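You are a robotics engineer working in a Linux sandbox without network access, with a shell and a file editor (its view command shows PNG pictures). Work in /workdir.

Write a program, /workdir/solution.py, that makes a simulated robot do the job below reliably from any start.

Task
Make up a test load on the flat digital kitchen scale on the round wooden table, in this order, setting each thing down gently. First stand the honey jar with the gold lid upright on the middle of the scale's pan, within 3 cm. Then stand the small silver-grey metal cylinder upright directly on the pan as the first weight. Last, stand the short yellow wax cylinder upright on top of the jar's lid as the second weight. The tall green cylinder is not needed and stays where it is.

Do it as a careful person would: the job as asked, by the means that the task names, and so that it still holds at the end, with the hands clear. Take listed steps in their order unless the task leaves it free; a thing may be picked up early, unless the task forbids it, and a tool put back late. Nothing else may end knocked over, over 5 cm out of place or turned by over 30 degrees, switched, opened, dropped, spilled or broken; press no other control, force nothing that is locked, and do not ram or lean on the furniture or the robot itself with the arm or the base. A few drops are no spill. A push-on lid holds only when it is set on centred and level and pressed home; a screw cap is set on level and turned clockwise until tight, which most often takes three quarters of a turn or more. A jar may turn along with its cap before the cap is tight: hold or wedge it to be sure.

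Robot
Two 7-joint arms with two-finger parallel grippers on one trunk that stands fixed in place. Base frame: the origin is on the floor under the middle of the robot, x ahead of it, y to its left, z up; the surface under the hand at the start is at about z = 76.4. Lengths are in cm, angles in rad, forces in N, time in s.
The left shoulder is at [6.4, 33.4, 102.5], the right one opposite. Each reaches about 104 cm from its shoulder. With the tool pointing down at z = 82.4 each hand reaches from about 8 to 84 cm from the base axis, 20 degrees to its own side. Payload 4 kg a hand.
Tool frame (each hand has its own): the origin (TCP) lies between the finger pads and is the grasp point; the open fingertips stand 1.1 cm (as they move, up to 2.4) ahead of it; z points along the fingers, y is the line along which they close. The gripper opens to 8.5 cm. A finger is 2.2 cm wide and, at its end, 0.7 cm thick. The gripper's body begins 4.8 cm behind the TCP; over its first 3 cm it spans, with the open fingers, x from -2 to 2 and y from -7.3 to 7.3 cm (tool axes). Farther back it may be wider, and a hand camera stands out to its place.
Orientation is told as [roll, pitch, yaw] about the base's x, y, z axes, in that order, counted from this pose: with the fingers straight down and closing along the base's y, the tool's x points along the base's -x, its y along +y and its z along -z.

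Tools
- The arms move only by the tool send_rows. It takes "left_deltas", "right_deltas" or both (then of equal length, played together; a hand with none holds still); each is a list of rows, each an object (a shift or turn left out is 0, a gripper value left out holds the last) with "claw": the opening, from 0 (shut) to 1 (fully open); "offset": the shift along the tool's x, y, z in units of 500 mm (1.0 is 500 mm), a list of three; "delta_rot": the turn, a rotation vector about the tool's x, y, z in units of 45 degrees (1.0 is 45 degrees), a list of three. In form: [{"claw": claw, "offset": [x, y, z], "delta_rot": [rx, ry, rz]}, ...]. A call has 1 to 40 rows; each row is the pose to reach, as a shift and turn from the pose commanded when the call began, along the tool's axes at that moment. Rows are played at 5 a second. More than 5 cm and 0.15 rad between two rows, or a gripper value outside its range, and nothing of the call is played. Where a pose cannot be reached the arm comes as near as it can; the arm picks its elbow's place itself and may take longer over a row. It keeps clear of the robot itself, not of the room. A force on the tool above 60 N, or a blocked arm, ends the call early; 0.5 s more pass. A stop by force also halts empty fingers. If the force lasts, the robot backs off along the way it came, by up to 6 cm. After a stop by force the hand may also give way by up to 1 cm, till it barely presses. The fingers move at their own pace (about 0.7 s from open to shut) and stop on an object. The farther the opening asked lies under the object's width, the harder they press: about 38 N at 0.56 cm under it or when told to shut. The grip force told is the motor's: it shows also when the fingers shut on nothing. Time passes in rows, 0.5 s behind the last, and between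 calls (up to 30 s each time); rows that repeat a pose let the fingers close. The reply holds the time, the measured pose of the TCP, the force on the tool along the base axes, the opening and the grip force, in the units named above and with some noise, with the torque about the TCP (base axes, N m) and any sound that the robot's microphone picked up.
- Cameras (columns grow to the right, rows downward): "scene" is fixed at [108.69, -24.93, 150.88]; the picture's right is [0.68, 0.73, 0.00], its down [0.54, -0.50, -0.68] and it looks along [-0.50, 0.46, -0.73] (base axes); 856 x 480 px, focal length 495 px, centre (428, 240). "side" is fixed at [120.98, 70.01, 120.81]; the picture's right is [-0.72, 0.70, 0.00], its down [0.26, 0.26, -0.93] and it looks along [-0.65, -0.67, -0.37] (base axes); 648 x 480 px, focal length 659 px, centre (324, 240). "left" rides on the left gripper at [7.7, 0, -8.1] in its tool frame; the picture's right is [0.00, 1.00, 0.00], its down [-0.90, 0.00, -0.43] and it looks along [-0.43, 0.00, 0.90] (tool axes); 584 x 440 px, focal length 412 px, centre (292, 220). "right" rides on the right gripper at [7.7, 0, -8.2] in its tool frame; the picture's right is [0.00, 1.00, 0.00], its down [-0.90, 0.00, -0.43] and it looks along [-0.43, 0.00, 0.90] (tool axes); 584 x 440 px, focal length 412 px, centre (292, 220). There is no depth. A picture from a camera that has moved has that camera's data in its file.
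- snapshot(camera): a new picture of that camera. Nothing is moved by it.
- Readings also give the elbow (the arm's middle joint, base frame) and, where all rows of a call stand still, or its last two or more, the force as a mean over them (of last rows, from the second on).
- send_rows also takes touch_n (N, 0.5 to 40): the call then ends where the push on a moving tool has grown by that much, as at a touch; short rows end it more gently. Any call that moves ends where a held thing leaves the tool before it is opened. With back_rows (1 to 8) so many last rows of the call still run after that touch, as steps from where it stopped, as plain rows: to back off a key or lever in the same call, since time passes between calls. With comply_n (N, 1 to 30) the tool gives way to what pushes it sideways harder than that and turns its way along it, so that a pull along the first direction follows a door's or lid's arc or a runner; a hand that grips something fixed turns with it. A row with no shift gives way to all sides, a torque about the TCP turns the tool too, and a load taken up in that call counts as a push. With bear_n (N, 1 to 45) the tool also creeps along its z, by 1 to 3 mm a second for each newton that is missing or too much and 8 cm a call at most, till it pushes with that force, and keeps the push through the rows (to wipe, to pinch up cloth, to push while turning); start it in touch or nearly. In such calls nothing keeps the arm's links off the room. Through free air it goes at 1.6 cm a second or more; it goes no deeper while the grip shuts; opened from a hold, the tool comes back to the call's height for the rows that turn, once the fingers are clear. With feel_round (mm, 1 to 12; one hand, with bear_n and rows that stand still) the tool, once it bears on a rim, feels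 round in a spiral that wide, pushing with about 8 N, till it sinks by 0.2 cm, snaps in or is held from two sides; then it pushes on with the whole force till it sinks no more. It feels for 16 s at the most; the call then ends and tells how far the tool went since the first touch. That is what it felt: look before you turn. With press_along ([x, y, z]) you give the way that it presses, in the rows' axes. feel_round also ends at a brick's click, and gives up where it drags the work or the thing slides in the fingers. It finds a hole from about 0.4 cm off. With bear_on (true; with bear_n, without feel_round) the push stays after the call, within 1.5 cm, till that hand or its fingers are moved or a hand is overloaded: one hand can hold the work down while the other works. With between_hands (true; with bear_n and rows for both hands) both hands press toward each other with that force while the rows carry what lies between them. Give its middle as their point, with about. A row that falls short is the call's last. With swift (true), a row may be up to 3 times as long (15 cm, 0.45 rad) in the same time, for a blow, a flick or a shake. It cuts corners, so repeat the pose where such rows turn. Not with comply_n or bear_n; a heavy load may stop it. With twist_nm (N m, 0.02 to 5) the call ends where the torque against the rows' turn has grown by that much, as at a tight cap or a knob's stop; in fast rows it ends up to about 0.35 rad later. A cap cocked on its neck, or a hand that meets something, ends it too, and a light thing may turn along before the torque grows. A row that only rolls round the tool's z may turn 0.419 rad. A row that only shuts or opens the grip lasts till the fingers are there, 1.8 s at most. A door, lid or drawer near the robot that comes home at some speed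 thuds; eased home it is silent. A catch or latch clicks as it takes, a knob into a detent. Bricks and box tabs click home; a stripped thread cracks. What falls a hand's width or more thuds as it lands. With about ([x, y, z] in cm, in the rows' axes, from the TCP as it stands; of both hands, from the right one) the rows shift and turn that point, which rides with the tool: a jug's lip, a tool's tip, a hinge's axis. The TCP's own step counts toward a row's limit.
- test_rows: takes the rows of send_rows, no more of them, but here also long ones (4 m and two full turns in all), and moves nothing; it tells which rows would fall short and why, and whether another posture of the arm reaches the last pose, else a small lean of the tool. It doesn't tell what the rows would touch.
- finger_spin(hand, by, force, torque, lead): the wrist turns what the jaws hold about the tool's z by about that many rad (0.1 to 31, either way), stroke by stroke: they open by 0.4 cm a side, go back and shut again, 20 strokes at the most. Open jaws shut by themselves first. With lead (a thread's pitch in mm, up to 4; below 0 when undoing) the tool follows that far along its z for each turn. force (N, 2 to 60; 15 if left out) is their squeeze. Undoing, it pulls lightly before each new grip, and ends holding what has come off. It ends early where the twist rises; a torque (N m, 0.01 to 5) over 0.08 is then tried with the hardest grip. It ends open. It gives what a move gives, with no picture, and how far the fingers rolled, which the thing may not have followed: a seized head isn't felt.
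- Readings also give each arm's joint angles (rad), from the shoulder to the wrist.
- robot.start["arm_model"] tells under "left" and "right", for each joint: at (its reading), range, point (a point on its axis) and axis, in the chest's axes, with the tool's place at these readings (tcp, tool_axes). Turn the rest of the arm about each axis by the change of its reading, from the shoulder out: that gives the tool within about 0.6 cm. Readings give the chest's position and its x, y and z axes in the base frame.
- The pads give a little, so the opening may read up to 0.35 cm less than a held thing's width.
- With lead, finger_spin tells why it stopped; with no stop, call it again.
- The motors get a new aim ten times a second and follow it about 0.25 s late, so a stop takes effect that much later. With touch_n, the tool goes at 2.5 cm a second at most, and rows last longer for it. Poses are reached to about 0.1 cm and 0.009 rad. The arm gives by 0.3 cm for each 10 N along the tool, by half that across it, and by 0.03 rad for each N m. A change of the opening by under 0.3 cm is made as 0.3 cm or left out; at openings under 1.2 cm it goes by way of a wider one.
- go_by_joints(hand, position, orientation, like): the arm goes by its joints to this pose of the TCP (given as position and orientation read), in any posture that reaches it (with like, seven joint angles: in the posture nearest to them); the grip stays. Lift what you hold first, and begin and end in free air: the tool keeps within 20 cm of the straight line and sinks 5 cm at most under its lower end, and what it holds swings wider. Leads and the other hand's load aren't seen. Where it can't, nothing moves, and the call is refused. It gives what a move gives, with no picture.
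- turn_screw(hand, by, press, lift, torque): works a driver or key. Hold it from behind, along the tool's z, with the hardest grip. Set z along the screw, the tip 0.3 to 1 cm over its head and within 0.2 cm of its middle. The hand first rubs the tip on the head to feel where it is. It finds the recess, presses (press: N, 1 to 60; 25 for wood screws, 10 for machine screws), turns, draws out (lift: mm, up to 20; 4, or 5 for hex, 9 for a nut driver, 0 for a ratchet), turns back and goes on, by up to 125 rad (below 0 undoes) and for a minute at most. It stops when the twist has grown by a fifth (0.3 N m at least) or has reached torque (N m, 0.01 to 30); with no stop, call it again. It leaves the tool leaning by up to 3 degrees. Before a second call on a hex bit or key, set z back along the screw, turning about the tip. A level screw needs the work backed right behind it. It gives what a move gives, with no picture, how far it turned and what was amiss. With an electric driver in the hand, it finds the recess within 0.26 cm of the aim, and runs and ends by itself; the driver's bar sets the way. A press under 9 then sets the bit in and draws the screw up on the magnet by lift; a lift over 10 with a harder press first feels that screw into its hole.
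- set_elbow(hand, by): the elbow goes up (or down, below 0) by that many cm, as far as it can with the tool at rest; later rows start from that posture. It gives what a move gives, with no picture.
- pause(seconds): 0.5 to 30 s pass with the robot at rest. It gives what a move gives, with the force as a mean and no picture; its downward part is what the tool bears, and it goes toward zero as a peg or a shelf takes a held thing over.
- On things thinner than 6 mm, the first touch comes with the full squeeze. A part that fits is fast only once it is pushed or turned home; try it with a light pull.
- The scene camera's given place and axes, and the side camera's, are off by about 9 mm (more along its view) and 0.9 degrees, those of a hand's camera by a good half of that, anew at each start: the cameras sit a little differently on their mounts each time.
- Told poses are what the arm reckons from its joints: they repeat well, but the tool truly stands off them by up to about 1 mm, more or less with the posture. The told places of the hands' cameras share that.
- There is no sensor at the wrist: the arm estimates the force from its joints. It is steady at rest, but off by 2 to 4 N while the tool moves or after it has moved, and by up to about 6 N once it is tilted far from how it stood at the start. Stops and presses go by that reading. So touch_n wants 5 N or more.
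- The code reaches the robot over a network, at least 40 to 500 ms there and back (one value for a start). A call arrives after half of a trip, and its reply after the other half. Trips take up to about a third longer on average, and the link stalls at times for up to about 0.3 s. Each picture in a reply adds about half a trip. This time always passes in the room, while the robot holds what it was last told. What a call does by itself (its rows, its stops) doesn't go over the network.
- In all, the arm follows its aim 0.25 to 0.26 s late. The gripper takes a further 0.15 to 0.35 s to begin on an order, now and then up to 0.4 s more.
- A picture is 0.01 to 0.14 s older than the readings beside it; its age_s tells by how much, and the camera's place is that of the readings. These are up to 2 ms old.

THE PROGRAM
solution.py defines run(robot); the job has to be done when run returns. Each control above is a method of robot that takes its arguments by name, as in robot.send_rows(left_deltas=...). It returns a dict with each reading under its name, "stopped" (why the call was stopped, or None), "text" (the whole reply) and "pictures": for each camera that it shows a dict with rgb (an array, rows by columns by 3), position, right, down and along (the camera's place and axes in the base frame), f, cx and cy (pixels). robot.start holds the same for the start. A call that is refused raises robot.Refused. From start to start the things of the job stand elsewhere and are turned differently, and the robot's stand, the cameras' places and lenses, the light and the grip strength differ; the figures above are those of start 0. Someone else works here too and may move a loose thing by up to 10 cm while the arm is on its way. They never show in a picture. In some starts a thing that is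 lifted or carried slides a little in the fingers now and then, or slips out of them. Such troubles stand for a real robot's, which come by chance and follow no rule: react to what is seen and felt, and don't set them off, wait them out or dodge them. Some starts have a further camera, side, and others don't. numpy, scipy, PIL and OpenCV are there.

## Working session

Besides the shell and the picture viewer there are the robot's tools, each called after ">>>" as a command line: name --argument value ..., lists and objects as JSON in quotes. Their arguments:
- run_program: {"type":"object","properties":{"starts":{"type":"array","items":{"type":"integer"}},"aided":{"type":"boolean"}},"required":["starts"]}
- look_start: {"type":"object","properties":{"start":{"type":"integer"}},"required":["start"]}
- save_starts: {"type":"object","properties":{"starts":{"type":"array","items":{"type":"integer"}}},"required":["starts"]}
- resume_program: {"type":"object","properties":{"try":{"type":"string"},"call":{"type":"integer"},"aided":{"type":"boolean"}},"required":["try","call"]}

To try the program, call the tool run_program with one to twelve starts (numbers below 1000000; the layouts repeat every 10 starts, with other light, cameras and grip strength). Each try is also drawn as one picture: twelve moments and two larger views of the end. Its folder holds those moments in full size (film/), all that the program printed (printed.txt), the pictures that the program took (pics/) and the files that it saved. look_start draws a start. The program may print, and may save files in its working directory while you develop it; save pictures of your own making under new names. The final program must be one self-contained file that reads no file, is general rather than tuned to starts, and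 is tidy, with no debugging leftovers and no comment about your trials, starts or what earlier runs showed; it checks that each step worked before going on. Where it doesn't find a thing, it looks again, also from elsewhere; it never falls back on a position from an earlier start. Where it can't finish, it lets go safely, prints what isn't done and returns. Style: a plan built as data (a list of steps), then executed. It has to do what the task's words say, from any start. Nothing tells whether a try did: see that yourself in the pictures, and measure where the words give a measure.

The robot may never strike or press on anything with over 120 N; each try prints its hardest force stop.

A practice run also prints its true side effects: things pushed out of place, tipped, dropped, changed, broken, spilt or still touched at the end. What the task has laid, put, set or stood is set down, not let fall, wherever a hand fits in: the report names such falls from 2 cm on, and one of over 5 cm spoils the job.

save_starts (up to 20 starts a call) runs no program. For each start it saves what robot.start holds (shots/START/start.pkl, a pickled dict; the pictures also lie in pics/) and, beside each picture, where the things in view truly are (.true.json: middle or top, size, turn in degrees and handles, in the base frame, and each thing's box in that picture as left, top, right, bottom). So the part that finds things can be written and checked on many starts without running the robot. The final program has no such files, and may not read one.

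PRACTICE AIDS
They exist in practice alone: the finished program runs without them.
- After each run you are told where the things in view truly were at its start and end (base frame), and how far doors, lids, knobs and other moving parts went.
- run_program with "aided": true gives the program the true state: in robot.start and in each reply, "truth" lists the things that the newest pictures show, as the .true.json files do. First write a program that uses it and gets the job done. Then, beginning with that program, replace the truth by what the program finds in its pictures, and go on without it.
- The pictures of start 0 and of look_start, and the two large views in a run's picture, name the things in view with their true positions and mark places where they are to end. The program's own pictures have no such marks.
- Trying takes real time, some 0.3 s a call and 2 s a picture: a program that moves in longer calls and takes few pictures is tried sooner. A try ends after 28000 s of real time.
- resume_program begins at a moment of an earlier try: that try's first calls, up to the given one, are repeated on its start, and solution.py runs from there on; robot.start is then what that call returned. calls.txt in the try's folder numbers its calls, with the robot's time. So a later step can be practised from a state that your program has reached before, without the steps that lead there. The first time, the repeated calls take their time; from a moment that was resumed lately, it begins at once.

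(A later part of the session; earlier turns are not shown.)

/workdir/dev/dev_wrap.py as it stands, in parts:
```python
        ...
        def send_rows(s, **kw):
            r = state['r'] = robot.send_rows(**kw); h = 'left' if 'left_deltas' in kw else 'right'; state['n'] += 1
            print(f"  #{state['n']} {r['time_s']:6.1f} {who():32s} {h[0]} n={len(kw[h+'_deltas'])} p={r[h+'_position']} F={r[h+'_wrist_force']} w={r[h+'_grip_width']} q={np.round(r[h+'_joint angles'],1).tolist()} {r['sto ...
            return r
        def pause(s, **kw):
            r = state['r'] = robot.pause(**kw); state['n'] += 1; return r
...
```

```bash
cd /workdir && cat dev/p4_job.py dev/dev_wrap.py dev/build.sh
```

```text
# ---------------------------------------------------------------- the job

@dataclass(frozen=True)
class Step:
    """Stand a thing on a support, at one of some offsets from its middle (in the scale's axes).
    The step holds while the thing stands within the leeway of that middle, along both axes."""
    words: str
    shape: Shape
    support: Callable
    offsets: tuple
    leeway: float

    def spots(self, scene):
        return self.support(scene) + np.array(self.offsets) @ scene.scale.axes[:2]

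    def holds(self, scene):
        thing = scene.things.get(self.shape)
        if thing is None or not thing.upright:
            return False
        offset = scene.scale.axes @ (thing.foot - self.support(scene))
        return (np.abs(offset) < [self.leeway, self.leeway, 0.6]).all()


def pan(scene):
    return scene.scale.pan


def lid(scene):
    return scene.things[JAR].top


PLAN = [
    Step("stand the honey jar on the middle of the pan", JAR, pan, ((0.0, 0.0),), 1.8),
    Step("stand the metal cylinder on the pan", METAL, pan, tuple(product((-4.5, 4.5), repeat=2)), 5.8),
    Step("stand the wax cylinder on the jar's lid", WAX, lid, ((0.0, 0.0),), 1.3),
]

# Where to look in a search, as (x, y, distance): first from high up, then from closer by.
LOOKOUTS = [(54, 20, 50), (82, 26, 50), (54, -20, 50), (82, -26, 50), (104, -14, 50), (104, 14, 50),
            *[(x, y, 36) for y in (42, 14, -14, -42) for x in (44, 64, 84)]]
SPARE_TRIES = 14


class Job:
    """Works through a plan with both arms, one at a time."""

    def __init__(self, robot):
        self.arms = [Arm(robot, side) for side in ("left", "right")]
        self.active = None
        self.scene = Scene()
        self.load = None            # the grip on what is in hand
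        self.set_by_hand = set()    # shapes that rest where they were set down, not where they fell

    def take(self, arm):
        for other in self.arms:
            if other is not arm:
                other.park()
        self.active = arm
        return arm

    # ---- looking

    def look_at(self, point, distance, slant=0.0, turn=0.0):
        """A view of a point, or None if no camera gets there. As far as reach allows, the line of
        sight slants from the vertical and is turned from the arm's own direction as asked."""
        options = []
        for arm, lean, swing in product(self.arms, np.arange(0.0, 0.71, 0.14), (turn, turn / 2, 0.0)):
            pose = Pose(point, arm.radial(point) + swing, CAMERA_PITCH + lean)
            back = np.cos(lean) * UP - np.sin(lean) * heading(pose.azimuth)
            pose = pose.shifted(distance * back - pose.rotation @ CAMERA_PLACE)
            pose = pose.shifted(back * max(0.0, TRAVEL_Z - pose.position[2]) / back[2])
            cost = (abs(lean - slant) + abs(swing - turn) + 0.2 * (arm is not self.active)
                    + 0.015 * np.linalg.norm(point - arm.shoulder))
            if arm.reaches(pose):
                options.append((cost, arm, pose))
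        if not options:
            return None
        _, arm, pose = min(options, key=lambda option: option[0])
        self.take(arm).travel(pose)
        return arm.look()

    def find(self, shape, views):
        """A thing as found in one of the views, or None. A doubtful match is looked at from closer by."""
        for view in views:
            thing = self.scene.search(view, shape)
            if thing and not (thing.upright and thing.quality > 0.95):
                closer = self.look_at(thing.middle, 28, slant=0.28)
                thing = closer and self.scene.search(closer, shape)
            if thing:
                return thing
        return None

    def find_missing(self):
        """Search for the table, then for the scale and each thing whose place is not known."""
        scene = self.scene
        lookout = lru_cache(maxsize=None)(lambda x, y, distance: self.look_at(np.array([x, y, TABLE_Z]), distance))

        def views(last=None):
            first = [] if last is None else [(*last[:2], 42)]
            return filter(None, (lookout(*where) for where in first + LOOKOUTS))

        if scene.table is None:
            scene.table = next((middle for middle in map(find_table, views()) if middle is not None), None)
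        if scene.table is not None and Scale in scene.missing:
            scene.scale = next(filter(None, map(find_scale, views(scene.missing[Scale]))), None)
            del scene.missing[Scale]
        for shape in SHAPES:
            if scene.scale and shape in scene.missing:
                thing = self.find(shape, views(scene.missing[shape]))
                del scene.missing[shape]
                if thing:
                    scene.things[shape] = thing

    def inspect(self, shapes):
        """Look at things on the scale, from further sides till each is seen or known to be gone."""
        scene, unseen = self.scene, set(shapes)
        for slant, turn in ((0.14, 0.0), (0.28, 1.2), (0.28, -1.2), (0.0, 0.0)):
            view = self.look_at(scene.scale.pan + UP * 5, 33, slant, turn)
            if view:
                unseen -= scene.review(view) | set(scene.missing)
                scene.review_scale(view)
            if not unseen:
                return
        for shape in unseen:
            scene.forget(shape, scene.things[shape].spot)

    def look_past_load(self):
        """Check with the load in hand that the scale and the things in view are still in their places."""
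        arm = self.load.arm
        thing = self.load.thing_at(arm.pose)
        view = arm.look().without([thing.middle + 1.25 * (thing.surface() - thing.middle)])
        self.scene.review(view)
        self.scene.review_scale(view)
        self.scene.expect_unchanged()

    # ---- handling

    def pick_up(self, grip):
        """Go down to a thing, following it by sight, and close the fingers on it."""
        scene, arm, shape = self.scene, self.take(grip.arm), grip.thing.shape
        scene.things[shape] = grip.thing
        arm.travel(grip.pose.backed(APPROACH[0]), opening_for(grip.width))
        for distance in APPROACH:
            arm.move(grip.pose.backed(distance), touch=10)
            arm.expect_at(grip.pose.backed(distance))
            scene.review(arm.look(), wanted=shape)
            scene.expect_unchanged()
            if distance:
                grip = grip.following(scene.things[shape])
            elif level_distance(scene.things[shape].middle, grip.thing.middle) > 0.9:
                raise Trouble(f"the {shape.name} has shifted")
        arm.grip(0.0)
        self.set_by_hand.discard(shape)
        if abs(arm.opening - grip.width) > 0.7:
            arm.grip(opening_for(grip.width))
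            scene.forget(shape, grip.thing.spot)
            raise Trouble(f"the fingers did not close on the {shape.name}")
        del scene.things[shape]
        self.load = grip

    def move_load(self, *waypoints):
        arm = self.load.arm
        arm.move(*waypoints, pace=Arm.LOADED_PACE)
        if not arm.holds(self.load.width):
            raise Trouble(f"the {self.load.thing.shape.name} slipped out")
        arm.expect_at(waypoints[-1])

    def carry(self, end):
        lifted, *way = carrying_way(self.load, self.load.arm.pose, end, self.scene.bodies())
        self.move_load(lifted)
        self.move_load(*way, end)

    def set_down(self, pose):
        """Lower the load by touch, let go and draw back. A touch that comes early has to repeat itself."""
        grip, arm, height = self.load, self.load.arm, pose.position[2]
        thing = grip.thing_at(pose)
        touches = [height, arm.sink(height - 1.2)]
        while touches[-1] > height + 0.4 and abs(touches[-1] - touches[-2]) > 0.3 and len(touches) < 6:
            self.move_load(arm.pose.shifted(UP * 0.6))
            touches.append(arm.sink(height - 1.2))
        if touches[-1] > height + 2.6:
            raise Trouble(f"something is under the {thing.shape.name}")
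        arm.grip(opening_for(grip.width))
        self.load = None
        self.scene.things[thing.shape] = thing
        self.set_by_hand.add(thing.shape)
        arm.move(arm.pose.backed(8.0), pace=Arm.LOADED_PACE * 1.5)

    def unload(self):
        """After trouble: put the load back, or else down on whatever is under it, if it is still held."""
        grip, arm = self.load, self.load.arm
        arm.wait(2.0)
        if arm.holds(grip.width):
            try:
                self.carry(grip.pose.shifted(UP * HOVER))
                self.set_down(grip.pose)
                return
            except Trouble:
                if self.load and arm.holds(grip.width):
                    arm.sink(TABLE_Z)
        arm.grip(opening_for(grip.width))
        self.load = None
        self.scene.forget(grip.thing.shape, arm.position)

    def transfer(self, grip, place, spot_now):
        """Take a thing to its place, which follows the spot as that is seen on the way."""
        self.pick_up(grip)
        self.carry(lead_in(place))
        self.look_past_load()
        place = self.load.pose_on(spot_now(), place.azimuth, place.tilt)
        self.move_load(place.shifted(UP * HOVER))
        self.look_past_load()
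        self.set_down(place)

    def perform(self, step):
        """Stand the step's thing in its place or, where no grip allows that, move it to a freer spot first."""
        scene = self.scene
        thing, bodies = scene.things[step.shape], scene.bodies(but=step.shape)
        direct = best_transfer(self.arms, thing, step.spots(scene), True, bodies)
        if direct:
            grip, index, place = direct
            self.transfer(grip, place, lambda: step.spots(scene)[index])
            self.inspect(shape for shape, each in scene.things.items() if each.spot[2] > TABLE_Z + 1)
            return
        spots = free_spots(scene, thing)
        aside = (best_transfer(self.arms, thing, spots, True, bodies)
                 or best_transfer(self.arms, thing, spots, False, bodies))
        if aside is None:
            scene.forget(step.shape, thing.spot)
            raise Trouble(f"no grip is free on the {step.shape.name}")
        grip, index, place = aside
        self.transfer(grip, place, lambda: spots[index])

    # ---- the plan

    def undone(self, plan):
        """The steps from the first one on that is not seen to hold."""
        for index, step in enumerate(plan):
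            if not (self.scene.scale and step.shape in self.set_by_hand and step.holds(self.scene)):
                return plan[index:]
        return []

    def advance(self, plan):
        """Mend what the last trouble left and try the next step; returns whether there was one to try."""
        if self.load:
            self.unload()
        for arm in self.arms:
            if arm.mount is None:
                arm.calibrate()
        self.find_missing()
        steps = self.undone(plan)
        if not steps:
            return False
        if self.scene.scale is None or steps[0].shape not in self.scene.things:
            print("Not found: the", steps[0].shape.name if self.scene.scale else Scale.name)
            return False
        print("Step:", steps[0].words)
        self.perform(steps[0])
        return True

    def finish(self):
        if self.load:
            self.unload()
        for arm in self.arms:
            arm.park()


def run(robot):
    job = Job(robot)
    for _ in range(len(PLAN) + SPARE_TRIES):
        try:
            if not job.advance(PLAN):
                break
        except Trouble as trouble:
            print("Trouble:", trouble)
    try:
        job.finish()
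    except Trouble as trouble:
        print("Not done: clear the hands;", trouble)
    for step in job.undone(PLAN):
        print("Not done:", step.words)


# ---- dev-only logging wrapper
_run = run
def run(robot):
    import sys, pickle, time
    out = open('out.txt', 'w', buffering=1); sys.stdout = out
    log = []; state = {'r': robot.start, 'known': {}, 'n': 0}
    N = {'honey jar': 'jar', 'solder ingot': 'metal', 'cake of wax': 'wax', 'bar of polishing compound': 'green', 'kitchen scale pan': 'pan'}
    def who():
        f = sys._getframe(2); names = []
        while f and len(names) < 6:
            n = f.f_code.co_name
            if n not in ('send', 'move', 'picture', '<lambda>', '<genexpr>', 'advance', 'run', 'perform', 'transfer', 'move_load'): names.append(n)
            if n == 'advance': break
            f = f.f_back
        return '<'.join(names[:3])
    def truth(r):
        ch = []
        for t in r.get('truth', []):
            k = N.get(t['name'])
            if not k: continue
            c = t.get('centre', t.get('top')); old = state['known'].get(k)
            if old is None or np.abs(np.subtract(c, old.get('centre', old.get('top')))).max() > 0.15 or t.get('tilt') != old.get('tilt'):
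                ch.append(f"{k}={c} t{t.get('tilt')}")
            state['known'][k] = t
        return ' '.join(ch)
    class Proxy:
        start = robot.start; Refused = robot.Refused
        def send_rows(s, **kw):
            r = state['r'] = robot.send_rows(**kw); h = 'left' if 'left_deltas' in kw else 'right'; state['n'] += 1
            print(f"  #{state['n']} {r['time_s']:6.1f} {who():32s} {h[0]} n={len(kw[h+'_deltas'])} p={r[h+'_position']} F={r[h+'_wrist_force']} w={r[h+'_grip_width']} q={np.round(r[h+'_joint angles'],1).tolist()} {r['stopped'] or ''}")
            return r
        def pause(s, **kw):
            r = state['r'] = robot.pause(**kw); state['n'] += 1; return r
        def snapshot(s, camera):
            r = robot.snapshot(camera=camera); state['n'] += 1; w = who()
            print(f"  #{state['n']} PIC{len(log)} {w} {camera} {truth(r)}")
            log.append(dict(tag=w, cam=camera, pic=r['pictures'][camera], known=dict(state['known']), r={k: v for k, v in state['r'].items() if k not in ('pictures', 'text', 'truth', 'arm_model')}))
            return r
    def spy(name):
        f = globals()[name]
        def g(*a, **k):
            t0 = time.time(); x = f(*a, **k); dt = time.time() - t0
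            if name == 'refit': print(f"      refit {x.shape.name} {x.middle.round(2)} ax={x.axis.round(2)} q={x.quality:.2f}")
            elif name == 'fit_mount': print(f"      mount {x[0].round(3)} q={x[1]:.2f}")
            elif name == 'best_transfer': print(f"      plan {dt:.1f}s", x and (x[0].arm.side, x[0].pose.numbers.round(2), x[1], x[2].numbers.round(2)))
            elif name == 'find_table': print('      table', x)
            elif name == 'find_scale': print('      scale', x and (x.pan.round(2), round(x.yaw, 3), round(x.quality, 2)))
            return x
        globals()[name] = g
    for name in ('refit', 'fit_mount', 'best_transfer', 'find_table', 'find_scale'): spy(name)
    _search, _rs = Scene.search, Scene.review_scale
    def search(s, v, sh):
        x = _search(s, v, sh); print('      search', sh.name, x and (x.middle.round(2), x.axis.round(2), round(x.quality, 2))); return x
    def rs(s, v):
        a = s.scale; x = _rs(s, v)
        if s.scale is not a: print('      rescale', s.scale and (s.scale.pan.round(2), round(s.scale.quality, 2)))
        return x
    Scene.search, Scene.review_scale = search, rs
    try: globals().get('scenario', _run)(Proxy())
    except BaseException:
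        import traceback; traceback.print_exc(file=out); raise
    finally: pickle.dump(log, open('log.pkl', 'wb'))
#!/bin/bash
# build.sh [dev [scenario.py]]
cd /workdir/dev
cat p0_head.py p1_vision.py p2_arm.py p3_plan.py p4_job.py > ../solution.py
[ "$1" = dev ] && cat dev_wrap.py $2 >> ../solution.py
python3 -m py_compile ../solution.py && wc -l ../solution.py
```

```bash
cd /workdir && cat dev/p1_vision.py
```

```text
# ---------------------------------------------------------------- pictures

class View:
    """A hand camera's picture, with its place corrected for how the camera sits on its mount."""

    def __init__(self, picture, mount):
        axes = np.array([picture["right"], picture["down"], picture["along"]], float)
        self.position = np.array(picture["position"], float) + mount[:3] @ axes
        self.axes = Rotation.from_rotvec([0, 0, -mount[3]]).as_matrix() @ axes
        self.focal = picture["f"]
        self.centre = np.array([picture["cx"], picture["cy"]]) - 0.5
        red, green, blue = np.moveaxis(np.log(np.asarray(picture["rgb"], np.float32) + 12), -1, 0)
        self.tones = np.dstack([(red + green + blue) / 3, red - green, green - blue])
        self.smooth = cv2.GaussianBlur(self.tones, (0, 0), 1.4)
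        self.clear = np.zeros(red.shape, np.float32)
        self.clear[3:-3, 3:-3] = 1
        self._gradients = {}

    def project(self, points):
        local = (points - self.position) @ self.axes.T
        return self.centre + self.focal * local[..., :2] / np.maximum(local[..., 2:], 0.5)

    def pixels_per_cm(self, point):
        return self.focal / max((point - self.position) @ self.axes[2], 4.0)

    def hull(self, points):
        return cv2.convexHull(np.round(self.project(points)).astype(np.int32))

    def without(self, bodies):
        """The view less the parts that convex bodies, each given by its points, cover."""
        view = copy(self)
        view.clear = self.clear.copy()
        for hull in map(self.hull, bodies):
            cv2.fillConvexPoly(view.clear, hull, 0)
            cv2.polylines(view.clear, [hull], True, 0, 7)
        return view

    def within(self, body):
        """The part of the view that a convex body covers."""
        view = self.without([body])
        view.clear = self.clear - view.clear
        return view

    def shows(self, points):
        """The share of the points that are in the clear part of the picture."""
        return self.sample(self.clear, points[None]).mean()

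    def sample(self, image, points):
        return self._at(image, self.project(points))

    def edges(self, points, steps, blur, aside=0.0):
        """For short outline pieces: the edge strength along each, its length, and whether it shows."""
        if blur not in self._gradients:
            smooth = cv2.GaussianBlur(self.tones, (0, 0), blur)
            self._gradients[blur] = [cv2.Sobel(smooth, -1, dx, 1 - dx, scale=blur / 8) for dx in (1, 0)]
        pixels = self.project(points)
        tangent = self.project(points + 0.01 * steps) - pixels
        length = 100 * np.linalg.norm(tangent, axis=-1)
        tangent = unit(tangent).astype(np.float32)
        pixels = pixels + aside * tangent[..., ::-1] * [1, -1]
        gx, gy = (self._at(gradient, pixels) for gradient in self._gradients[blur])
        tx, ty = tangent[..., :1], tangent[..., 1:]
        strength = np.linalg.norm(gx * ty - gy * tx, axis=-1) - np.linalg.norm(gx * tx + gy * ty, axis=-1)
        return strength, length, self._at(self.clear, pixels)

    @staticmethod
    def _at(image, pixels):
        return cv2.remap(image, pixels.astype(np.float32), None, cv2.INTER_LINEAR)

    def colour(self, name):
        """How much each pixel is of the named colour, from 0 to 1."""
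        light, red, green = np.moveaxis(self.smooth, -1, 0)
        yellow = np.minimum(green - np.abs(red) - 0.08, red + 0.15) / 0.15
        glare = np.minimum(light - 5.3, green - np.maximum(red, 0) - 0.02) / 0.06
        margin = {"yellow": yellow,
                  "gold": np.maximum(yellow, glare),
                  "green": (np.minimum(-red, green) - 0.08) / 0.1,
                  "grey": (0.3 - np.hypot(red, green)) / 0.15}[name]
        return np.clip(margin, 0, 1) * self.clear


def edge_score(view, outline, blur, lining=None):
    """For each of a batch of outlines, how much of it runs along edges; hidden parts count a little.
    With a lining (a colour map), edges count fully only where that colour lies just inside them."""
    strength, length, shows = view.edges(*outline, blur)
    merit = np.sign(strength) * np.log1p(np.abs(strength) / 0.012)
    if lining is not None:
        merit *= 0.3 + 0.7 * view.sample(lining, 0.9 * outline[0] + 0.1 * outline[0].mean(1, keepdims=True))
    return (length * (shows * merit + (1 - shows) * 0.4)).sum(1) / (length.sum(1) + 1e-6)


def edge_support(view, outline):
    """For one outline: the share of its visible part that lies on an edge, and the share that shows."""
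    slack = np.clip(round(0.07 * view.pixels_per_cm(outline[0][0].mean(0))), 1, 4)
    strength, length, shows = view.edges(*outline, 1.2 * slack)
    best = np.max([strength] + [view.edges(*outline, 1.2 * slack, side * slack)[0] for side in (-1, 1)], 0)
    beside = np.mean([view.edges(*outline, 1.2 * slack, side * slack)[0] for side in (-4, 4)], 0)
    seen = length * shows
    on_edge = np.clip((best - np.maximum(beside, 0) - 0.004) / 0.008, 0, 1)
    return (seen * on_edge).sum() / (seen.sum() + 1e-6), seen.sum() / (length.sum() + 1e-6)


def fit(view, outline_of, guesses, spread, blur, lining=None):
    """The parameters whose outline fits the edges best, by a search that narrows round the best guess."""
    best = guesses[np.argmax(edge_score(view, outline_of(guesses), blur, lining))]
    random = np.random.default_rng(0)
    for turn in range(10):
        trials = best + random.normal(size=(25 * len(best), len(best))) * spread * 0.68 ** turn
        trials[0] = best
        scores = edge_score(view, outline_of(trials), max(1.2, blur / 2 ** (turn // 3)), lining)
        best = trials[np.argsort(scores)[-3:]].mean(0)
    return best


def polyline(corners, spacing):
    """Middles and steps of short pieces along a line through the corners."""
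    parts = [np.linspace(a, b, max(1, round(np.linalg.norm(np.subtract(b, a)) / spacing)), endpoint=False)
             for a, b in zip(corners, corners[1:])]
    points = np.vstack(parts + [corners[-1]])
    return (points[1:] + points[:-1]) / 2, np.diff(points, axis=0)


def joined(outlines):
    return [np.concatenate(part, -2) for part in zip(*outlines)]


def arc(centre, radius, start, stop, count):
    return list(np.array([*centre, 0]) + radius * heading(np.linspace(start, stop, count)))


# ---------------------------------------------------------------- the camera's mount

def fit_mount(view, opening):
    """The camera's shift and roll on its mount, from the light strips on the sides of the finger pads,
    and how much of the strips' outlines lies on edges."""
    side, tip, inner, outer = 1.26, fingertip(opening) - 0.6, opening / 2 + 0.08, opening / 2 + 0.57
    strip = [(inner, tip - 3.37), (inner, tip), (outer, tip), (outer, tip - 3.37), (inner, tip - 3.37)]
    points, steps = joined([polyline([(side, sign * y, z) for y, z in strip], 0.16) for sign in (1, -1)])
    cos, sin = np.cos(CAMERA_PITCH), np.sin(CAMERA_PITCH)
    camera_axes = np.array([[0, 1, 0], [-cos, 0, -sin], [-sin, 0, cos]])
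    smooth = cv2.GaussianBlur(view.tones[..., 0], (0, 0), 2)

    def seen_with(mounts, tool_points):
        local = (tool_points - CAMERA_PLACE) @ camera_axes.T - mounts[:, None, :3]
        return view.position + local @ Rotation.from_rotvec(mounts[:, 3:] * UP).as_matrix() @ view.axes

    def outline_of(mounts):
        moved = seen_with(mounts, points)
        return moved, seen_with(mounts, points + steps) - moved

    def lightness(mounts, y):
        line = np.array([(side, sign * y, tip - z) for sign in (1, -1) for z in np.linspace(1.3, 3.2, 6)])
        return view.sample(smooth, seen_with(mounts, line))

    shifts = np.arange(-1.2, 1.21, 0.08)
    guesses = grid(shifts, shifts, shifts, [0.0])
    beside = np.maximum(lightness(guesses, inner - 0.15), lightness(guesses, outer + 0.15))
    contrast = np.minimum(lightness(guesses, (inner + outer) / 2) - beside, 0.3).reshape(-1, 2, 6).mean(2).min(1)
    mount = fit(view, outline_of, guesses[np.argsort(contrast)[-300:]], np.array([0.06, 0.06, 0.06, 0.01]), 2.4)
    return mount, edge_support(view, outline_of(mount[None]))[0]


# ---------------------------------------------------------------- the table and the scale

def find_table(view):
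    """The middle of the round table top, or None."""
    angles = np.arange(160) * np.pi / 80

    def outline_of(middles):
        points = np.c_[middles, np.full(len(middles), TABLE_Z)][:, None] + TABLE_RADIUS * heading(angles)
        return points, heading(angles + np.pi / 2) * TABLE_RADIUS * angles[1]

    middle = fit(view, outline_of, grid(np.arange(50.0, 115.0), np.arange(-45.0, 46.0)), np.array([0.7, 0.7]), 4.8)
    support, shown = edge_support(view, outline_of(middle[None]))
    return np.array([*middle, TABLE_Z]) if support > 0.8 and shown > 0.1 else None


def scale_outline(poses, parts=("rim", "controls")):
    """The scale's rim and the edges of its display and button, for a batch of (x, y, yaw)."""
    x, y = Scale.LENGTH / 2 - Scale.CORNER, Scale.WIDTH / 2 - Scale.CORNER
    rim = [point for k, centre in enumerate([(x, y), (-x, y), (-x, -y), (x, -y)])
           for point in arc(centre, Scale.CORNER, k * np.pi / 2, (k + 1) * np.pi / 2, 4)]
    signs = np.array([(1, 1), (-1, 1), (-1, -1), (1, -1), (1, 1)])
    window = [(*corner, 0) for corner in Scale.DISPLAY + signs * Scale.DISPLAY_SIZE / 2]
    button = arc(Scale.BUTTON, Scale.BUTTON_RADIUS, 0, 2 * np.pi, 13)
    lines = {"rim": [(rim + rim[:1], 1.0)], "controls": [(window, 0.6), (button, 1.0)]}
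    points, steps = joined([polyline(*line) for part in parts for line in lines[part]])
    turns = Rotation.from_rotvec(-poses[:, 2:] * UP).as_matrix()
    return points @ turns + np.c_[poses[:, :2], np.full(len(poses), PAN_Z)][:, None], steps @ turns


def fit_scale(view, guess, least_shown):
    """The best fit of the scale near a guess (x, y, yaw), with a quality from 0 to 1."""
    blur = round(0.2 * view.pixels_per_cm(np.array([*guess[:2], PAN_Z])), 1)
    guesses = guess + grid(*np.outer([0.4, 0.4, 0.03], np.arange(-2, 3)))
    pose = fit(view, scale_outline, guesses, np.array([0.25, 0.25, 0.02]), blur)
    support, shown = edge_support(view, scale_outline(pose[None]))
    return Scale(np.array([*pose[:2], PAN_Z]), wrap(pose[2]), support * min(1.0, shown / least_shown))


def find_scale(view):
    """The scale anywhere in a view, or None; its display has to show, as it tells the way round."""
    places = grid(*[np.arange(-40, 41, 1.0) + centre for centre in view.position[:2]], [PAN_Z])
    places = at_height(places[view.sample(view.clear, places[None])[0] > 0], 0)
    blur = round(0.45 * view.pixels_per_cm(at_height(view.position, PAN_Z)), 1)
    leads = []
    for yaw in np.radians(np.arange(0, 180, 6)):
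        points, steps = scale_outline(np.array([[0, 0, yaw]]), ["rim"])
        scores = edge_score(view, (points[:, ::2] + places[:, None], steps[:, ::2]), blur)
        leads.append((scores.max(), *places[scores.argmax(), :2], yaw))
    found = []
    for (_, x, y, yaw), half_turn in product(sorted(leads)[-3:], (0, np.pi)):
        scale = fit_scale(view, np.array([x, y, yaw + half_turn]), 0.7)
        controls, shown = edge_support(view, scale_outline(scale.pose[None], ["controls"]))
        found.append(replace(scale, quality=scale.quality * (0.5 + 0.5 * controls * min(1.0, shown / 0.6))))
    return max((scale for scale in found if scale.quality > 0.65), key=lambda scale: scale.quality, default=None)


# ---------------------------------------------------------------- round things

def round_outline(view, shape, middles, axes, whole=True):
    """The visible rims and flanks of a round thing for a batch of poses, or its top face alone."""
    angles = (np.arange(28) - 13.5) * np.pi / 14
    to_camera = view.position - middles
    level = (to_camera * axes).sum(1, keepdims=True)
    facing = unit(to_camera - level * axes)
    across = np.cross(axes, facing)
    away = np.maximum((to_camera * facing).sum(1, keepdims=True), 1e-6)
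    ring = np.cos(angles)[:, None] * facing[:, None] + np.sin(angles)[:, None] * across[:, None]
    ring_steps = np.cross(axes[:, None], ring) * np.pi / 14

    def rim(radius, height, shows):
        return (middles + height * axes)[:, None] + radius * ring, radius * ring_steps * shows[..., None]

    top = shape.height / 2
    if not whole:
        return rim(shape.sections[-1][0], top, level > top)
    pieces = []
    for radius, low, high in shape.sections:
        low, high = low - top, high - top
        limb = np.minimum(radius / away, 1.0)
        near_side = np.cos(angles) > limb
        pieces.append(rim(radius, low, near_side | (level < low)))
        if high == top:
            pieces.append(rim(radius, high, near_side | (level > high)))
        for side in (1, -1):
            flank = middles + radius * (limb * facing + side * np.sqrt(1 - limb ** 2) * across)
            points = flank[:, None] + np.linspace(low, high, 17)[1::2, None] * axes[:, None]
            pieces.append((points, np.repeat((axes * (limb < 1) * (high - low) / 8)[:, None], 8, 1)))
    return joined(pieces)


def judged(view, thing, whole):
    """The thing with a quality from 0 to 1: how well its outline and colour match the view."""
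    support, shown = edge_support(view, round_outline(view, thing.shape, thing.middle[None], thing.axis[None], whole))
    inside = cv2.fillConvexPoly(np.zeros_like(view.clear), view.hull(thing.coloured_surface()), 1)
    colour = (view.colour(thing.shape.colour) * inside).sum() / ((view.clear * inside).sum() + 1)
    return replace(thing, quality=support * min(1.0, shown / 0.55) * min(1.0, 0.25 + 1.5 * colour))


def fit_resting(view, shape, spot, upright, reach):
    """The best fit of a thing that stands or lies with its coloured part within reach of a spot."""
    def pose_of(params):
        middles = np.c_[params[:, :2], np.full(len(params), spot[2])]
        if upright:
            return middles + UP * shape.height / 2, np.tile(UP, (len(params), 1))
        axes = heading(params[:, 2])
        return middles + UP * shape.radius - axes * shape.sections[-1][1] / 2, axes

    whole = shape is not JAR or not upright     # the glass under the lid has no dependable edges
    step = min(shape.radius / 5, 0.4)
    offsets = np.arange(-round(reach / step), round(reach / step) + 1) * step
    ranges = [spot[0] + offsets, spot[1] + offsets]
    if not upright:
        ranges.append(np.radians(np.arange(0, 360 if shape is JAR else 180, 12)))
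    blur = 0.6 * np.clip(round(step * view.pixels_per_cm(spot + UP * shape.radius)), 2, 16)
    best = fit(view, lambda params: round_outline(view, shape, *pose_of(params), whole), grid(*ranges),
               np.array([step / 2, step / 2, 0.1])[:len(ranges)], blur, None if whole else view.colour(shape.colour))
    middles, axes = pose_of(best[None])
    return judged(view, Thing(shape, middles[0], axes[0]), whole)


def fit_on_lid(view, shape, spot):
    """The best fit of a matte cylinder that stands on the jar's lid near a spot. The lid's rings
    would mislead an outline, so it is told by its top: the one plain disc of its size there."""
    offsets, across = np.arange(-2.4, 2.41, 0.1), np.linspace(-1, 1, 17)
    tops, disc = spot + grid(offsets, offsets, [shape.height]), grid(across, across, [0.0])
    disc = 0.85 * shape.radius * disc[np.linalg.norm(disc, axis=1) <= 1]
    tones = view.sample(view.smooth, tops[:, None] + disc)
    slopes = disc + UP
    roughness = np.sqrt(((tones - slopes @ (np.linalg.pinv(slopes) @ tones)) ** 2).mean(1).sum(1))
    roughness += 0.2 * (1 - view.sample(view.colour(shape.colour), tops[:, None] + disc).mean(1))
    best = roughness.argmin()
    return Thing(shape, tops[best] - UP * shape.height / 2, UP, np.interp(roughness[best], [0.02, 0.05], [1, 0]))


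def refit(view, thing):
    """The best fit of a thing near where it is believed to be."""
    shape = thing.shape
    if thing.spot[2] > PAN_Z + JAR.height / 2:
        return fit_on_lid(view, shape, thing.spot)
    spot = thing.spot + at_height(thing.axis, 0) * shape.sections[-1][1] / 2
    seen = fit_resting(view, shape, spot, thing.upright, 1.0)
    return replace(seen, axis=-seen.axis) if shape is not JAR and seen.axis @ thing.axis < 0 else seen


def colour_spots(view, shape, height):
    """Places at a height where the picture has a patch of the thing's colour and size, best first."""
    cell, size = 0.25, 401
    offsets = (np.arange(size) - size // 2) * cell
    places = (at_height(view.position, height) + grid(offsets, offsets, [0.0])).reshape(size, size, 3)
    radius = shape.sections[-1][0] / cell
    clear, colour = (view.sample(image, places) for image in (view.clear, view.colour(shape.colour)))

    def mean(image, width):
        return cv2.GaussianBlur(image * clear, (0, 0), width) / (cv2.GaussianBlur(clear, (0, 0), width) + 1e-3)

    strength = mean(colour, 0.6 * radius) * clear
    if shape.colour == "grey":
        light, red, green = np.moveaxis(view.sample(view.tones, places), -1, 0)
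        duller, lighter = (mean(x, 0.5 * radius) - mean(x, 1.5 * radius) for x in (-red - green, light))
        strength = strength * (np.maximum(duller, 0) + 0.4 * np.abs(lighter)) * 5
    peaks = (strength == cv2.dilate(strength, np.ones((2 * round(radius) + 1,) * 2))) & (strength > 0.06)
    return places[peaks][np.argsort(-strength[peaks])]


def resting_matches(view, region, shape, level):
    """Fits of a thing, standing and lying on a level, at the likeliest spots in a region of the view."""
    for upright in (True, False):
        rise = (shape.sections[-1][1] + 2 * shape.height) / 3 if upright else shape.radius
        for spot in colour_spots(region, shape, level + rise)[:6 if shape.colour == "grey" else 3]:
            yield fit_resting(view, shape, at_height(spot, level), upright, min(shape.radius, 2.0))


class Scene:
    """What is believed to be where."""

    def __init__(self):
        self.table = None
        self.scale = None
        self.things = {}
        self.missing = dict.fromkeys((Scale, *SHAPES))      # what is to be searched for, and where it was last

    def bodies(self, but=None):
        return [thing for shape, thing in self.things.items() if shape is not but] + [self.scale]

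    def forget(self, shape, place):
        self.things.pop(shape, None)
        self.missing[shape] = place

    def expect_unchanged(self):
        if self.missing:
            raise Trouble(f"the {next(iter(self.missing)).name} is not where it was")

    def in_front_of(self, thing, view):
        """The surfaces of the other things that may hide a thing."""
        return [other.surface() for other in self.things.values()
                if np.linalg.norm(other.top - view.position) < np.linalg.norm(thing.top - view.position)]

    def review(self, view, wanted=None):
        """Refit all that shows in a view, forget what is plainly gone, and return the shapes seen.
        The wanted one has to show."""
        seen = set()
        for shape, thing in list(self.things.items()):
            part = view.without(self.in_front_of(thing, view))
            shown = part.shows(thing.coloured_surface())
            if shown > 0.55 or shape is wanted:
                match = refit(part, thing)
                if match.quality > (0.5 if shape is wanted else 0.7):
                    self.things[shape] = match
                    seen.add(shape)
                elif shape is wanted or (match.quality < 0.35 and shown > 0.85):
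                    self.forget(shape, thing.spot)
        return seen

    def review_scale(self, view):
        """Refit the scale if enough of it shows, and forget it if it is plainly gone."""
        view = view.without([thing.surface() for thing in self.things.values()])
        shown = edge_support(view, scale_outline(self.scale.pose[None]))[1]
        if shown > 0.3:
            match = fit_scale(view, self.scale.pose, 0.3)
            if match.quality < 0.65:
                self.missing[Scale] = self.scale.middle
            elif shown > 0.5:
                self.scale = match

    def search(self, view, shape):
        """The best match for a thing on the table, on the scale or on the jar's lid, or None."""
        hidden = [thing.surface() for thing in self.things.values()]
        controls = edge_support(view.without(hidden), scale_outline(self.scale.pose[None], ["controls"]))
        if shape.colour == "grey" and (controls[0] > 0.6 or controls[1] < 0.9):
            hidden.append(self.scale.controls())
        part = view.without(hidden)
        table = part.within(self.table + UP * 3 + TABLE_RADIUS * heading(np.arange(60) * np.pi / 30))
        regions = {TABLE_Z: table.without([self.scale.surface()]) if shape.colour == "grey" else part,
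                   PAN_Z: part.within(self.scale.surface(inset=0.7))}
        found = [thing for level, region in regions.items() for thing in resting_matches(part, region, shape, level)
                 if (self.scale.distance(at_height(thing.middle, PAN_Z)) < 0.01) == (level == PAN_Z)
                 and level_distance(thing.middle, self.table) < TABLE_RADIUS - 1.5
                 and part.shows(thing.surface()) > 0.7]
        jar = self.things.get(JAR)
        if shape is WAX and jar and jar.upright and view.shows(jar.surface()) > 0.9:
            found.append(fit_on_lid(view, shape, jar.top))
        return max((thing for thing in found if thing.quality > 0.7),
                   key=lambda thing: thing.quality + 0.05 * thing.upright, default=None)
```

```bash
cd /workdir && head -60 runs/007_start3/out.txt | cut -c1-260; echo ......; grep -n -A14 "Step: stand the wax" runs/007_start0/out.txt | head -70 | cut -c1-260
```

```text
  #1    7.0 travel<calibrate                 l n=31 p=[45.04, 48.0, 112.0] F=[1.8, 1.6, 2.0] w=5.45 q=[-0.6, 0.1, -0.2, 1.5, 0.0, 1.3, 0.1] 
  #2    7.9 grip<calibrate                   l n=1 p=[45.04, 48.02, 112.01] F=[1.6, 1.7, 1.9] w=5.45 q=[-0.6, 0.1, -0.2, 1.5, 0.0, 1.3, 0.1] 
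  #3 PIC0 calibrate left jar=[94.1, 27.4, 81.2] t0 pan=[74.6, 0.0, 78.2] tNone metal=[72.4, -38.9, 78.4] t0 wax=[66.2, -27.5, 78.6] t0
      mount [-0.442 -0.308  0.371 -0.011] q=0.91
  #4   16.8 travel<calibrate                 r n=39 p=[44.98, -48.0, 112.01] F=[-0.4, 1.6, 1.8] w=5.45 q=[-0.4, 0.1, 0.0, 1.5, -0.0, 1.3, 0.1] 
  #5   17.7 grip<calibrate                   r n=1 p=[44.98, -48.0, 112.0] F=[-0.3, 1.6, 1.8] w=5.45 q=[-0.4, 0.1, 0.0, 1.5, -0.0, 1.3, 0.1] 
  #6 PIC1 calibrate right 
      mount [-0.167  0.16  -0.348 -0.003] q=0.85
  #7   19.6 travel<calibrate                 r n=4 p=[44.96, -47.99, 111.98] F=[-0.4, 1.4, 1.7] w=6.4 q=[-0.4, -0.1, 0.0, 1.8, -0.1, 0.9, 0.1] 
  #8   20.4 grip<calibrate                   r n=1 p=[44.99, -48.02, 112.02] F=[0.1, 1.5, 1.8] w=6.43 q=[-0.4, -0.1, 0.0, 1.8, -0.1, 0.9, 0.1] 
  #9 PIC2 calibrate right 
      mount [-0.162  0.163 -0.347 -0.003] q=0.87
  #10   24.0 travel<look_at<find_missing      l n=12 p=[50.7, 20.94, 115.73] F=[1.0, 2.6, -0.6] w=8.53 q=[-0.2, 0.1, -0.5, 1.5, 0.0, 1.1, -0.0] 
  #11 PIC3 look<look_at<find_missing left 
      table [73.97512972 -0.73128001 76.4       ]
      scale (array([74.17, -0.22, 78.2 ]), np.float64(-0.006), np.float64(0.92))
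      search honey jar None
  #12   29.3 travel<look_at<find              l n=9 p=[73.16, 26.92, 114.85] F=[0.2, 0.7, 0.6] w=8.53 q=[-0.2, 0.5, -0.5, 1.1, 0.3, 1.0, -0.2] 
  #13 PIC4 look<look_at<find left green=[90.8, 13.0, 80.4] t0
      search honey jar (array([93.8 , 27.12, 81.25]), array([0., 0., 1.]), np.float64(1.0))
      search metal cylinder None
      search metal cylinder None
  #14   35.6 travel<park<take                 l n=14 p=[44.95, 48.0, 112.03] F=[1.2, 2.9, -0.2] w=8.53 q=[-0.6, 0.1, -0.3, 1.5, 0.0, 1.3, 0.0] 
  #15   38.7 travel<look_at<find              r n=12 p=[50.76, -20.82, 115.64] F=[0.7, 2.2, 1.9] w=8.53 q=[-0.0, 0.1, -0.3, 1.6, 0.0, 1.1, -0.0] 
  #16 PIC5 look<look_at<find right 
      search metal cylinder (array([ 71.92, -38.65,  78.4 ]), array([0., 0., 1.]), np.float64(1.0))
      search wax cylinder None
      search wax cylinder None
      search wax cylinder (array([ 65.82, -27.3 ,  78.65]), array([0., 0., 1.]), np.float64(1.0))
      search green cylinder None
      search green cylinder (array([90.36, 12.76, 80.4 ]), array([0., 0., 1.]), np.float64(1.0))
Step: stand the honey jar on the middle of the pan
      plan 0.1s ('left', array([ 9.380e+01,  2.712e+01,  8.298e+01, -7.000e-02,  7.000e-01]), 0, array([74.17, -0.22, 84.78, -1.01,  0.7 ]))
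  #17   43.8 travel<park<take                 r n=12 p=[45.02, -48.13, 111.87] F=[-0.4, 0.0, 1.9] w=8.53 q=[-0.4, 0.1, 0.0, 1.5, -0.0, 1.3, 0.1] 
  #18   48.1 travel<pick_up                   l n=18 p=[87.38, 27.44, 98.31] F=[-0.4, 2.0, -0.5] w=8.53 q=[-0.1, 0.9, -0.3, 1.0, 0.4, 0.6, -0.2] 
  #19   51.8 pick_up                          l n=3 p=[87.37, 27.65, 90.66] F=[1.2, 0.6, -0.1] w=8.53 q=[-0.1, 0.9, -0.3, 1.1, 0.4, 0.5, -0.3] 
  #20 PIC6 look<pick_up left 
      refit honey jar [93.68 27.33 81.25] ax=[0. 0. 1.] q=0.78
  #21   55.0 pick_up                          l n=2 p=[90.83, 27.54, 86.36] F=[1.5, 2.3, 1.6] w=8.53 q=[-0.0, 1.1, -0.3, 0.9, 0.4, 0.5, -0.3] 
  #22 PIC7 look<pick_up left 
      refit honey jar [94.   27.26 81.25] ax=[0. 0. 1.] q=1.00
  #23   57.8 pick_up                          l n=2 p=[93.93, 27.22, 83.05] F=[0.7, 1.6, 1.2] w=8.53 q=[-0.0, 1.2, -0.3, 0.8, 0.4, 0.5, -0.2] 
  #24 PIC8 look<pick_up left 
      refit honey jar [93.88 27.28 81.25] ax=[0. 0. 1.] q=0.79
  #25   59.9 grip<pick_up                     l n=1 p=[93.99, 27.29, 83.1] F=[0.4, 0.7, 1.1] w=6.72 q=[-0.0, 1.2, -0.3, 0.8, 0.4, 0.5, -0.2] 
  #26   61.5 carry                            l n=4 p=[93.74, 27.24, 83.81] F=[1.1, 1.0, -4.5] w=6.72 q=[-0.0, 1.2, -0.3, 0.7, 0.4, 0.6, -0.2] 
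Trouble: the left arm fell short
  #28   66.0 carry<unload                     l n=2 p=[94.03, 27.26, 87.07] F=[0.5, 1.3, -5.1] w=6.72 q=[-0.0, 1.2, -0.3, 0.7, 0.4, 0.6, -0.2] 
  #29   67.8 carry<unload                     l n=2 p=[93.9, 27.36, 86.7] F=[0.2, 2.6, -5.1] w=6.72 q=[-0.0, 1.2, -0.3, 0.7, 0.4, 0.6, -0.2] 
  #30   74.3 sink<set_down<unload             l n=33 p=[93.99, 27.41, 83.11] F=[1.1, -1.7, -2.2] w=6.72 q=[-0.0, 1.2, -0.3, 0.8, 0.4, 0.5, -0.2] stopped in row 29 (left hand): the force on the tool changed by as much as was asked; the commanded pose now lies o
  #31   76.3 grip<set_down<unload             l n=1 p=[94.02, 27.27, 83.01] F=[0.8, -1.4, 0.8] w=8.53 q=[-0.0, 1.2, -0.3, 0.7, 0.4, 0.5, -0.2] 
  #32   78.4 set_down<unload                  l n=7 p=[88.8, 27.65, 89.1] F=[-0.3, 1.1, 0.9] w=8.53 q=[-0.0, 1.0, -0.3, 1.0, 0.4, 0.5, -0.3] 
Step: stand the honey jar on the middle of the pan
      plan 0.0s None
      plan 0.0s None
      plan 0.0s None
Trouble: no grip is free on the honey jar
  #33   80.0 travel<look_at<find              l n=4 p=[88.77, 27.6, 98.43] F=[0.3, 0.9, -0.1] w=8.53 q=[-0.1, 0.9, -0.3, 0.9, 0.4, 0.7, -0.2] 
  #34   81.4 travel<look_at<find              l n=4 p=[86.22, 27.79, 106.86] F=[0.8, 2.7, -0.6] w=8.53 q=[-0.0, 0.9, -0.3, 0.6, 0.3, 1.1, -0.1] 
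  #35 PIC9 look<look_at<find left 
......
89:Step: stand the wax cylinder on the jar's lid
90-      plan 0.1s ('right', array([88.98, -0.14, 79.66,  0.38,  0.7 ]), 0, array([66.57, 14.3 , 91.16,  0.39,  0.7 ]))
91-  #56  125.5 travel<park<take                 l n=15 p=[45.01, 48.12, 111.88] F=[-0.2, -1.0, 0.2] w=8.51 q=[-0.3, 0.1, 0.1, 1.5, -0.0, 1.3, 0.1] 
92-  #57  130.7 travel<pick_up                   r n=23 p=[83.06, -2.51, 98.29] F=[0.5, -0.7, 0.9] w=5.85 q=[0.4, 0.9, -0.1, 0.9, 0.1, 0.6, -0.0] 
93-  #58  135.7 pick_up                          r n=4 p=[83.02, -2.52, 87.28] F=[1.1, 0.1, 1.2] w=5.81 q=[0.3, 1.0, -0.1, 1.1, 0.1, 0.4, -0.0] 
94-  #59 PIC18 look<pick_up right 
95-      refit wax cylinder [88.98  0.14 78.65] ax=[0. 0. 1.] q=1.00
96-  #60  138.7 pick_up                          r n=2 p=[86.35, -0.92, 83.18] F=[0.9, 0.0, 0.6] w=5.81 q=[0.4, 1.1, -0.0, 0.9, 0.1, 0.4, -0.0] 
97-  #61 PIC19 look<pick_up right wax=[98.8, -1.1, 78.6] t0
98-      refit wax cylinder [88.73 -1.11 78.65] ax=[0. 0. 1.] q=0.05
99-Trouble: the wax cylinder is not where it was
100-  #62  140.8 travel<look_at<find              r n=6 p=[86.26, -0.98, 98.44] F=[1.4, 0.5, -0.7] w=5.85 q=[0.4, 1.0, -0.1, 0.7, 0.1, 0.7, -0.0] 
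101-  #63  142.3 travel<look_at<find              r n=4 p=[77.93, -4.45, 105.53] F=[2.0, -0.3, -0.9] w=8.51 q=[0.3, 0.7, -0.1, 1.1, 0.1, 0.6, -0.0] 
102-  #64 PIC20 look<look_at<find right 
103-      search wax cylinder (array([98.79, -1.13, 78.65]), array([0., 0., 1.]), np.float64(1.0))
104:Step: stand the wax cylinder on the jar's lid
105-      plan 0.0s None
106-      plan 0.0s None
107-      plan 0.0s None
108-Trouble: no grip is free on the wax cylinder
109-  #65  144.1 travel<look_at<find              r n=4 p=[87.58, -5.07, 105.54] F=[-1.2, -0.7, 0.4] w=8.51 q=[0.3, 1.0, -0.1, 0.6, 0.0, 0.9, 0.0] 
110-  #66 PIC21 look<look_at<find right 
111-      search wax cylinder (array([98.76, -1.28, 78.65]), array([0., 0., 1.]), np.float64(1.0))
112:Step: stand the wax cylinder on the jar's lid
113-      plan 0.0s None
114-      plan 0.0s None
115-      plan 0.0s None
116-Trouble: no grip is free on the wax cylinder
117-  #67  145.6 travel<look_at<find              r n=2 p=[87.46, -5.24, 105.47] F=[0.9, 0.9, 1.6] w=8.51 q=[0.3, 1.0, -0.1, 0.6, 0.0, 0.9, -0.0] 
118-  #68 PIC22 look<look_at<find right 
119-      search wax cylinder (array([98.8 , -1.21, 78.65]), array([0., 0., 1.]), np.float64(1.0))
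120:Step: stand the wax cylinder on the jar's lid
121-      plan 0.0s None
122-      plan 0.0s None
123-      plan 0.0s None
124-Trouble: no grip is free on the wax cylinder
125-  #69  146.9 travel<look_at<find              r n=2 p=[87.53, -5.1, 105.48] F=[1.4, 0.1, 0.7] w=8.51 q=[0.3, 1.0, -0.1, 0.6, 0.0, 0.9, -0.0] 
126-  #70 PIC23 look<look_at<find right 
127-      search wax cylinder (array([98.8 , -1.23, 78.65]), array([0., 0., 1.]), np.float64(1.0))
128:Step: stand the wax cylinder on the jar's lid
129-      plan 0.0s None
130-      plan 0.0s None
131-      plan 0.0s None
132-Trouble: no grip is free on the wax cylinder
133-  #71  148.3 travel<look_at<find              r n=2 p=[87.52, -5.13, 105.56] F=[1.0, -0.2, 0.7] w=8.51 q=[0.3, 0.9, -0.1, 0.6, 0.0, 0.9, -0.0] 
134-  #72 PIC24 look<look_at<find right 
135-      search wax cylinder (array([98.77, -1.2 , 78.65]), array([0., 0., 1.]), np.float64(1.0))
136:Step: stand the wax cylinder on the jar's lid
137-      plan 0.0s None
138-      plan 0.0s None
139-      plan 0.0s None
140-Trouble: no grip is free on the wax cylinder
141-  #73  149.6 travel<look_at<find              r n=2 p=[87.51, -5.12, 105.45] F=[2.1, -0.3, 0.5] w=8.51 q=[0.3, 0.9, -0.1, 0.6, 0.0, 0.9, -0.0] 
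142-  #74 PIC25 look<look_at<find right 
143-      search wax cylinder (array([98.77, -1.21, 78.65]), array([0., 0., 1.]), np.float64(1.0))
144:Step: stand the wax cylinder on the jar's lid
145-      plan 0.0s None
146-      plan 0.0s None
147-      plan 0.0s None
148-Trouble: no grip is free on the wax cylinder
149-  #75  151.1 travel<look_at<find              r n=2 p=[87.46, -5.15, 105.55] F=[1.6, -0.4, 0.7] w=8.51 q=[0.3, 1.0, -0.1, 0.6, 0.0, 0.9, 0.0] 
150-  #76 PIC26 look<look_at<find right 
151-      search wax cylinder (array([98.81, -1.2 , 78.65]), array([0., 0., 1.]), np.float64(1.0))
152:Step: stand the wax cylinder on the jar's lid
153-      plan 0.0s None
154-      plan 0.0s None
155-      plan 0.0s None
156-Trouble: no grip is free on the wax cylinder
157-  #77  152.6 travel<look_at<find              r n=2 p=[87.51, -5.08, 105.54] F=[0.0, -1.8, 0.3] w=8.51 q=[0.3, 1.0, -0.1, 0.6, 0.0, 0.9, -0.0] 
158-  #78 PIC27 look<look_at<find right 
```

```bash
cd /workdir && sed -n 20,32p runs/007_start3/calls.txt | cut -c1-400; cat > solution.py <<'EOF'
import numpy as np
from scipy.spatial.transform import Rotation
def run(robot):
    r = robot.start
    def show(tag, r): print(tag, r['time_s'], r['left_position'], r['left_orientation'], r['left_wrist_force'], r['left_joint angles'], r.get('stopped'), (r.get('text') or '')[:0])
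    def go(r, d, n):
        R = Rotation.from_euler("xyz", r["left_orientation"]).as_matrix() * [-1, 1, -1]
        r = robot.send_rows(left_deltas=[{"offset": (np.array(d) * (k+1)/n @ R / 50).tolist()} for k in range(n)])
        show(f'go {d} {n}', r); print('   ', r['text'][:300].replace('\n',' | '))
        for k in range(4):
            r = robot.pause(seconds=0.5); show('  wait', r)
        return r
    show('start', r)
    r = go(r, [0,0,3], 4)
    r = go(r, [0,0,3], 4)
    r = go(r, [0,0,-3], 4)
    r = go(r, [5,0,0], 5)
    r = go(r, [0,0,3], 4)
    r = go(r, [-10,0,0], 5)
    r = go(r, [0,0,3], 4)
EOF
```

```text
20 52.0 s snapshot
21 55.0 s send_rows
22 55.1 s snapshot
23 57.8 s send_rows
24 57.9 s snapshot
25 59.9 s send_rows
26 61.5 s send_rows
27 64.1 s pause
28 66.0 s send_rows
29 67.8 s send_rows
30 74.3 s send_rows
31 76.3 s send_rows
32 78.4 s send_rows
```

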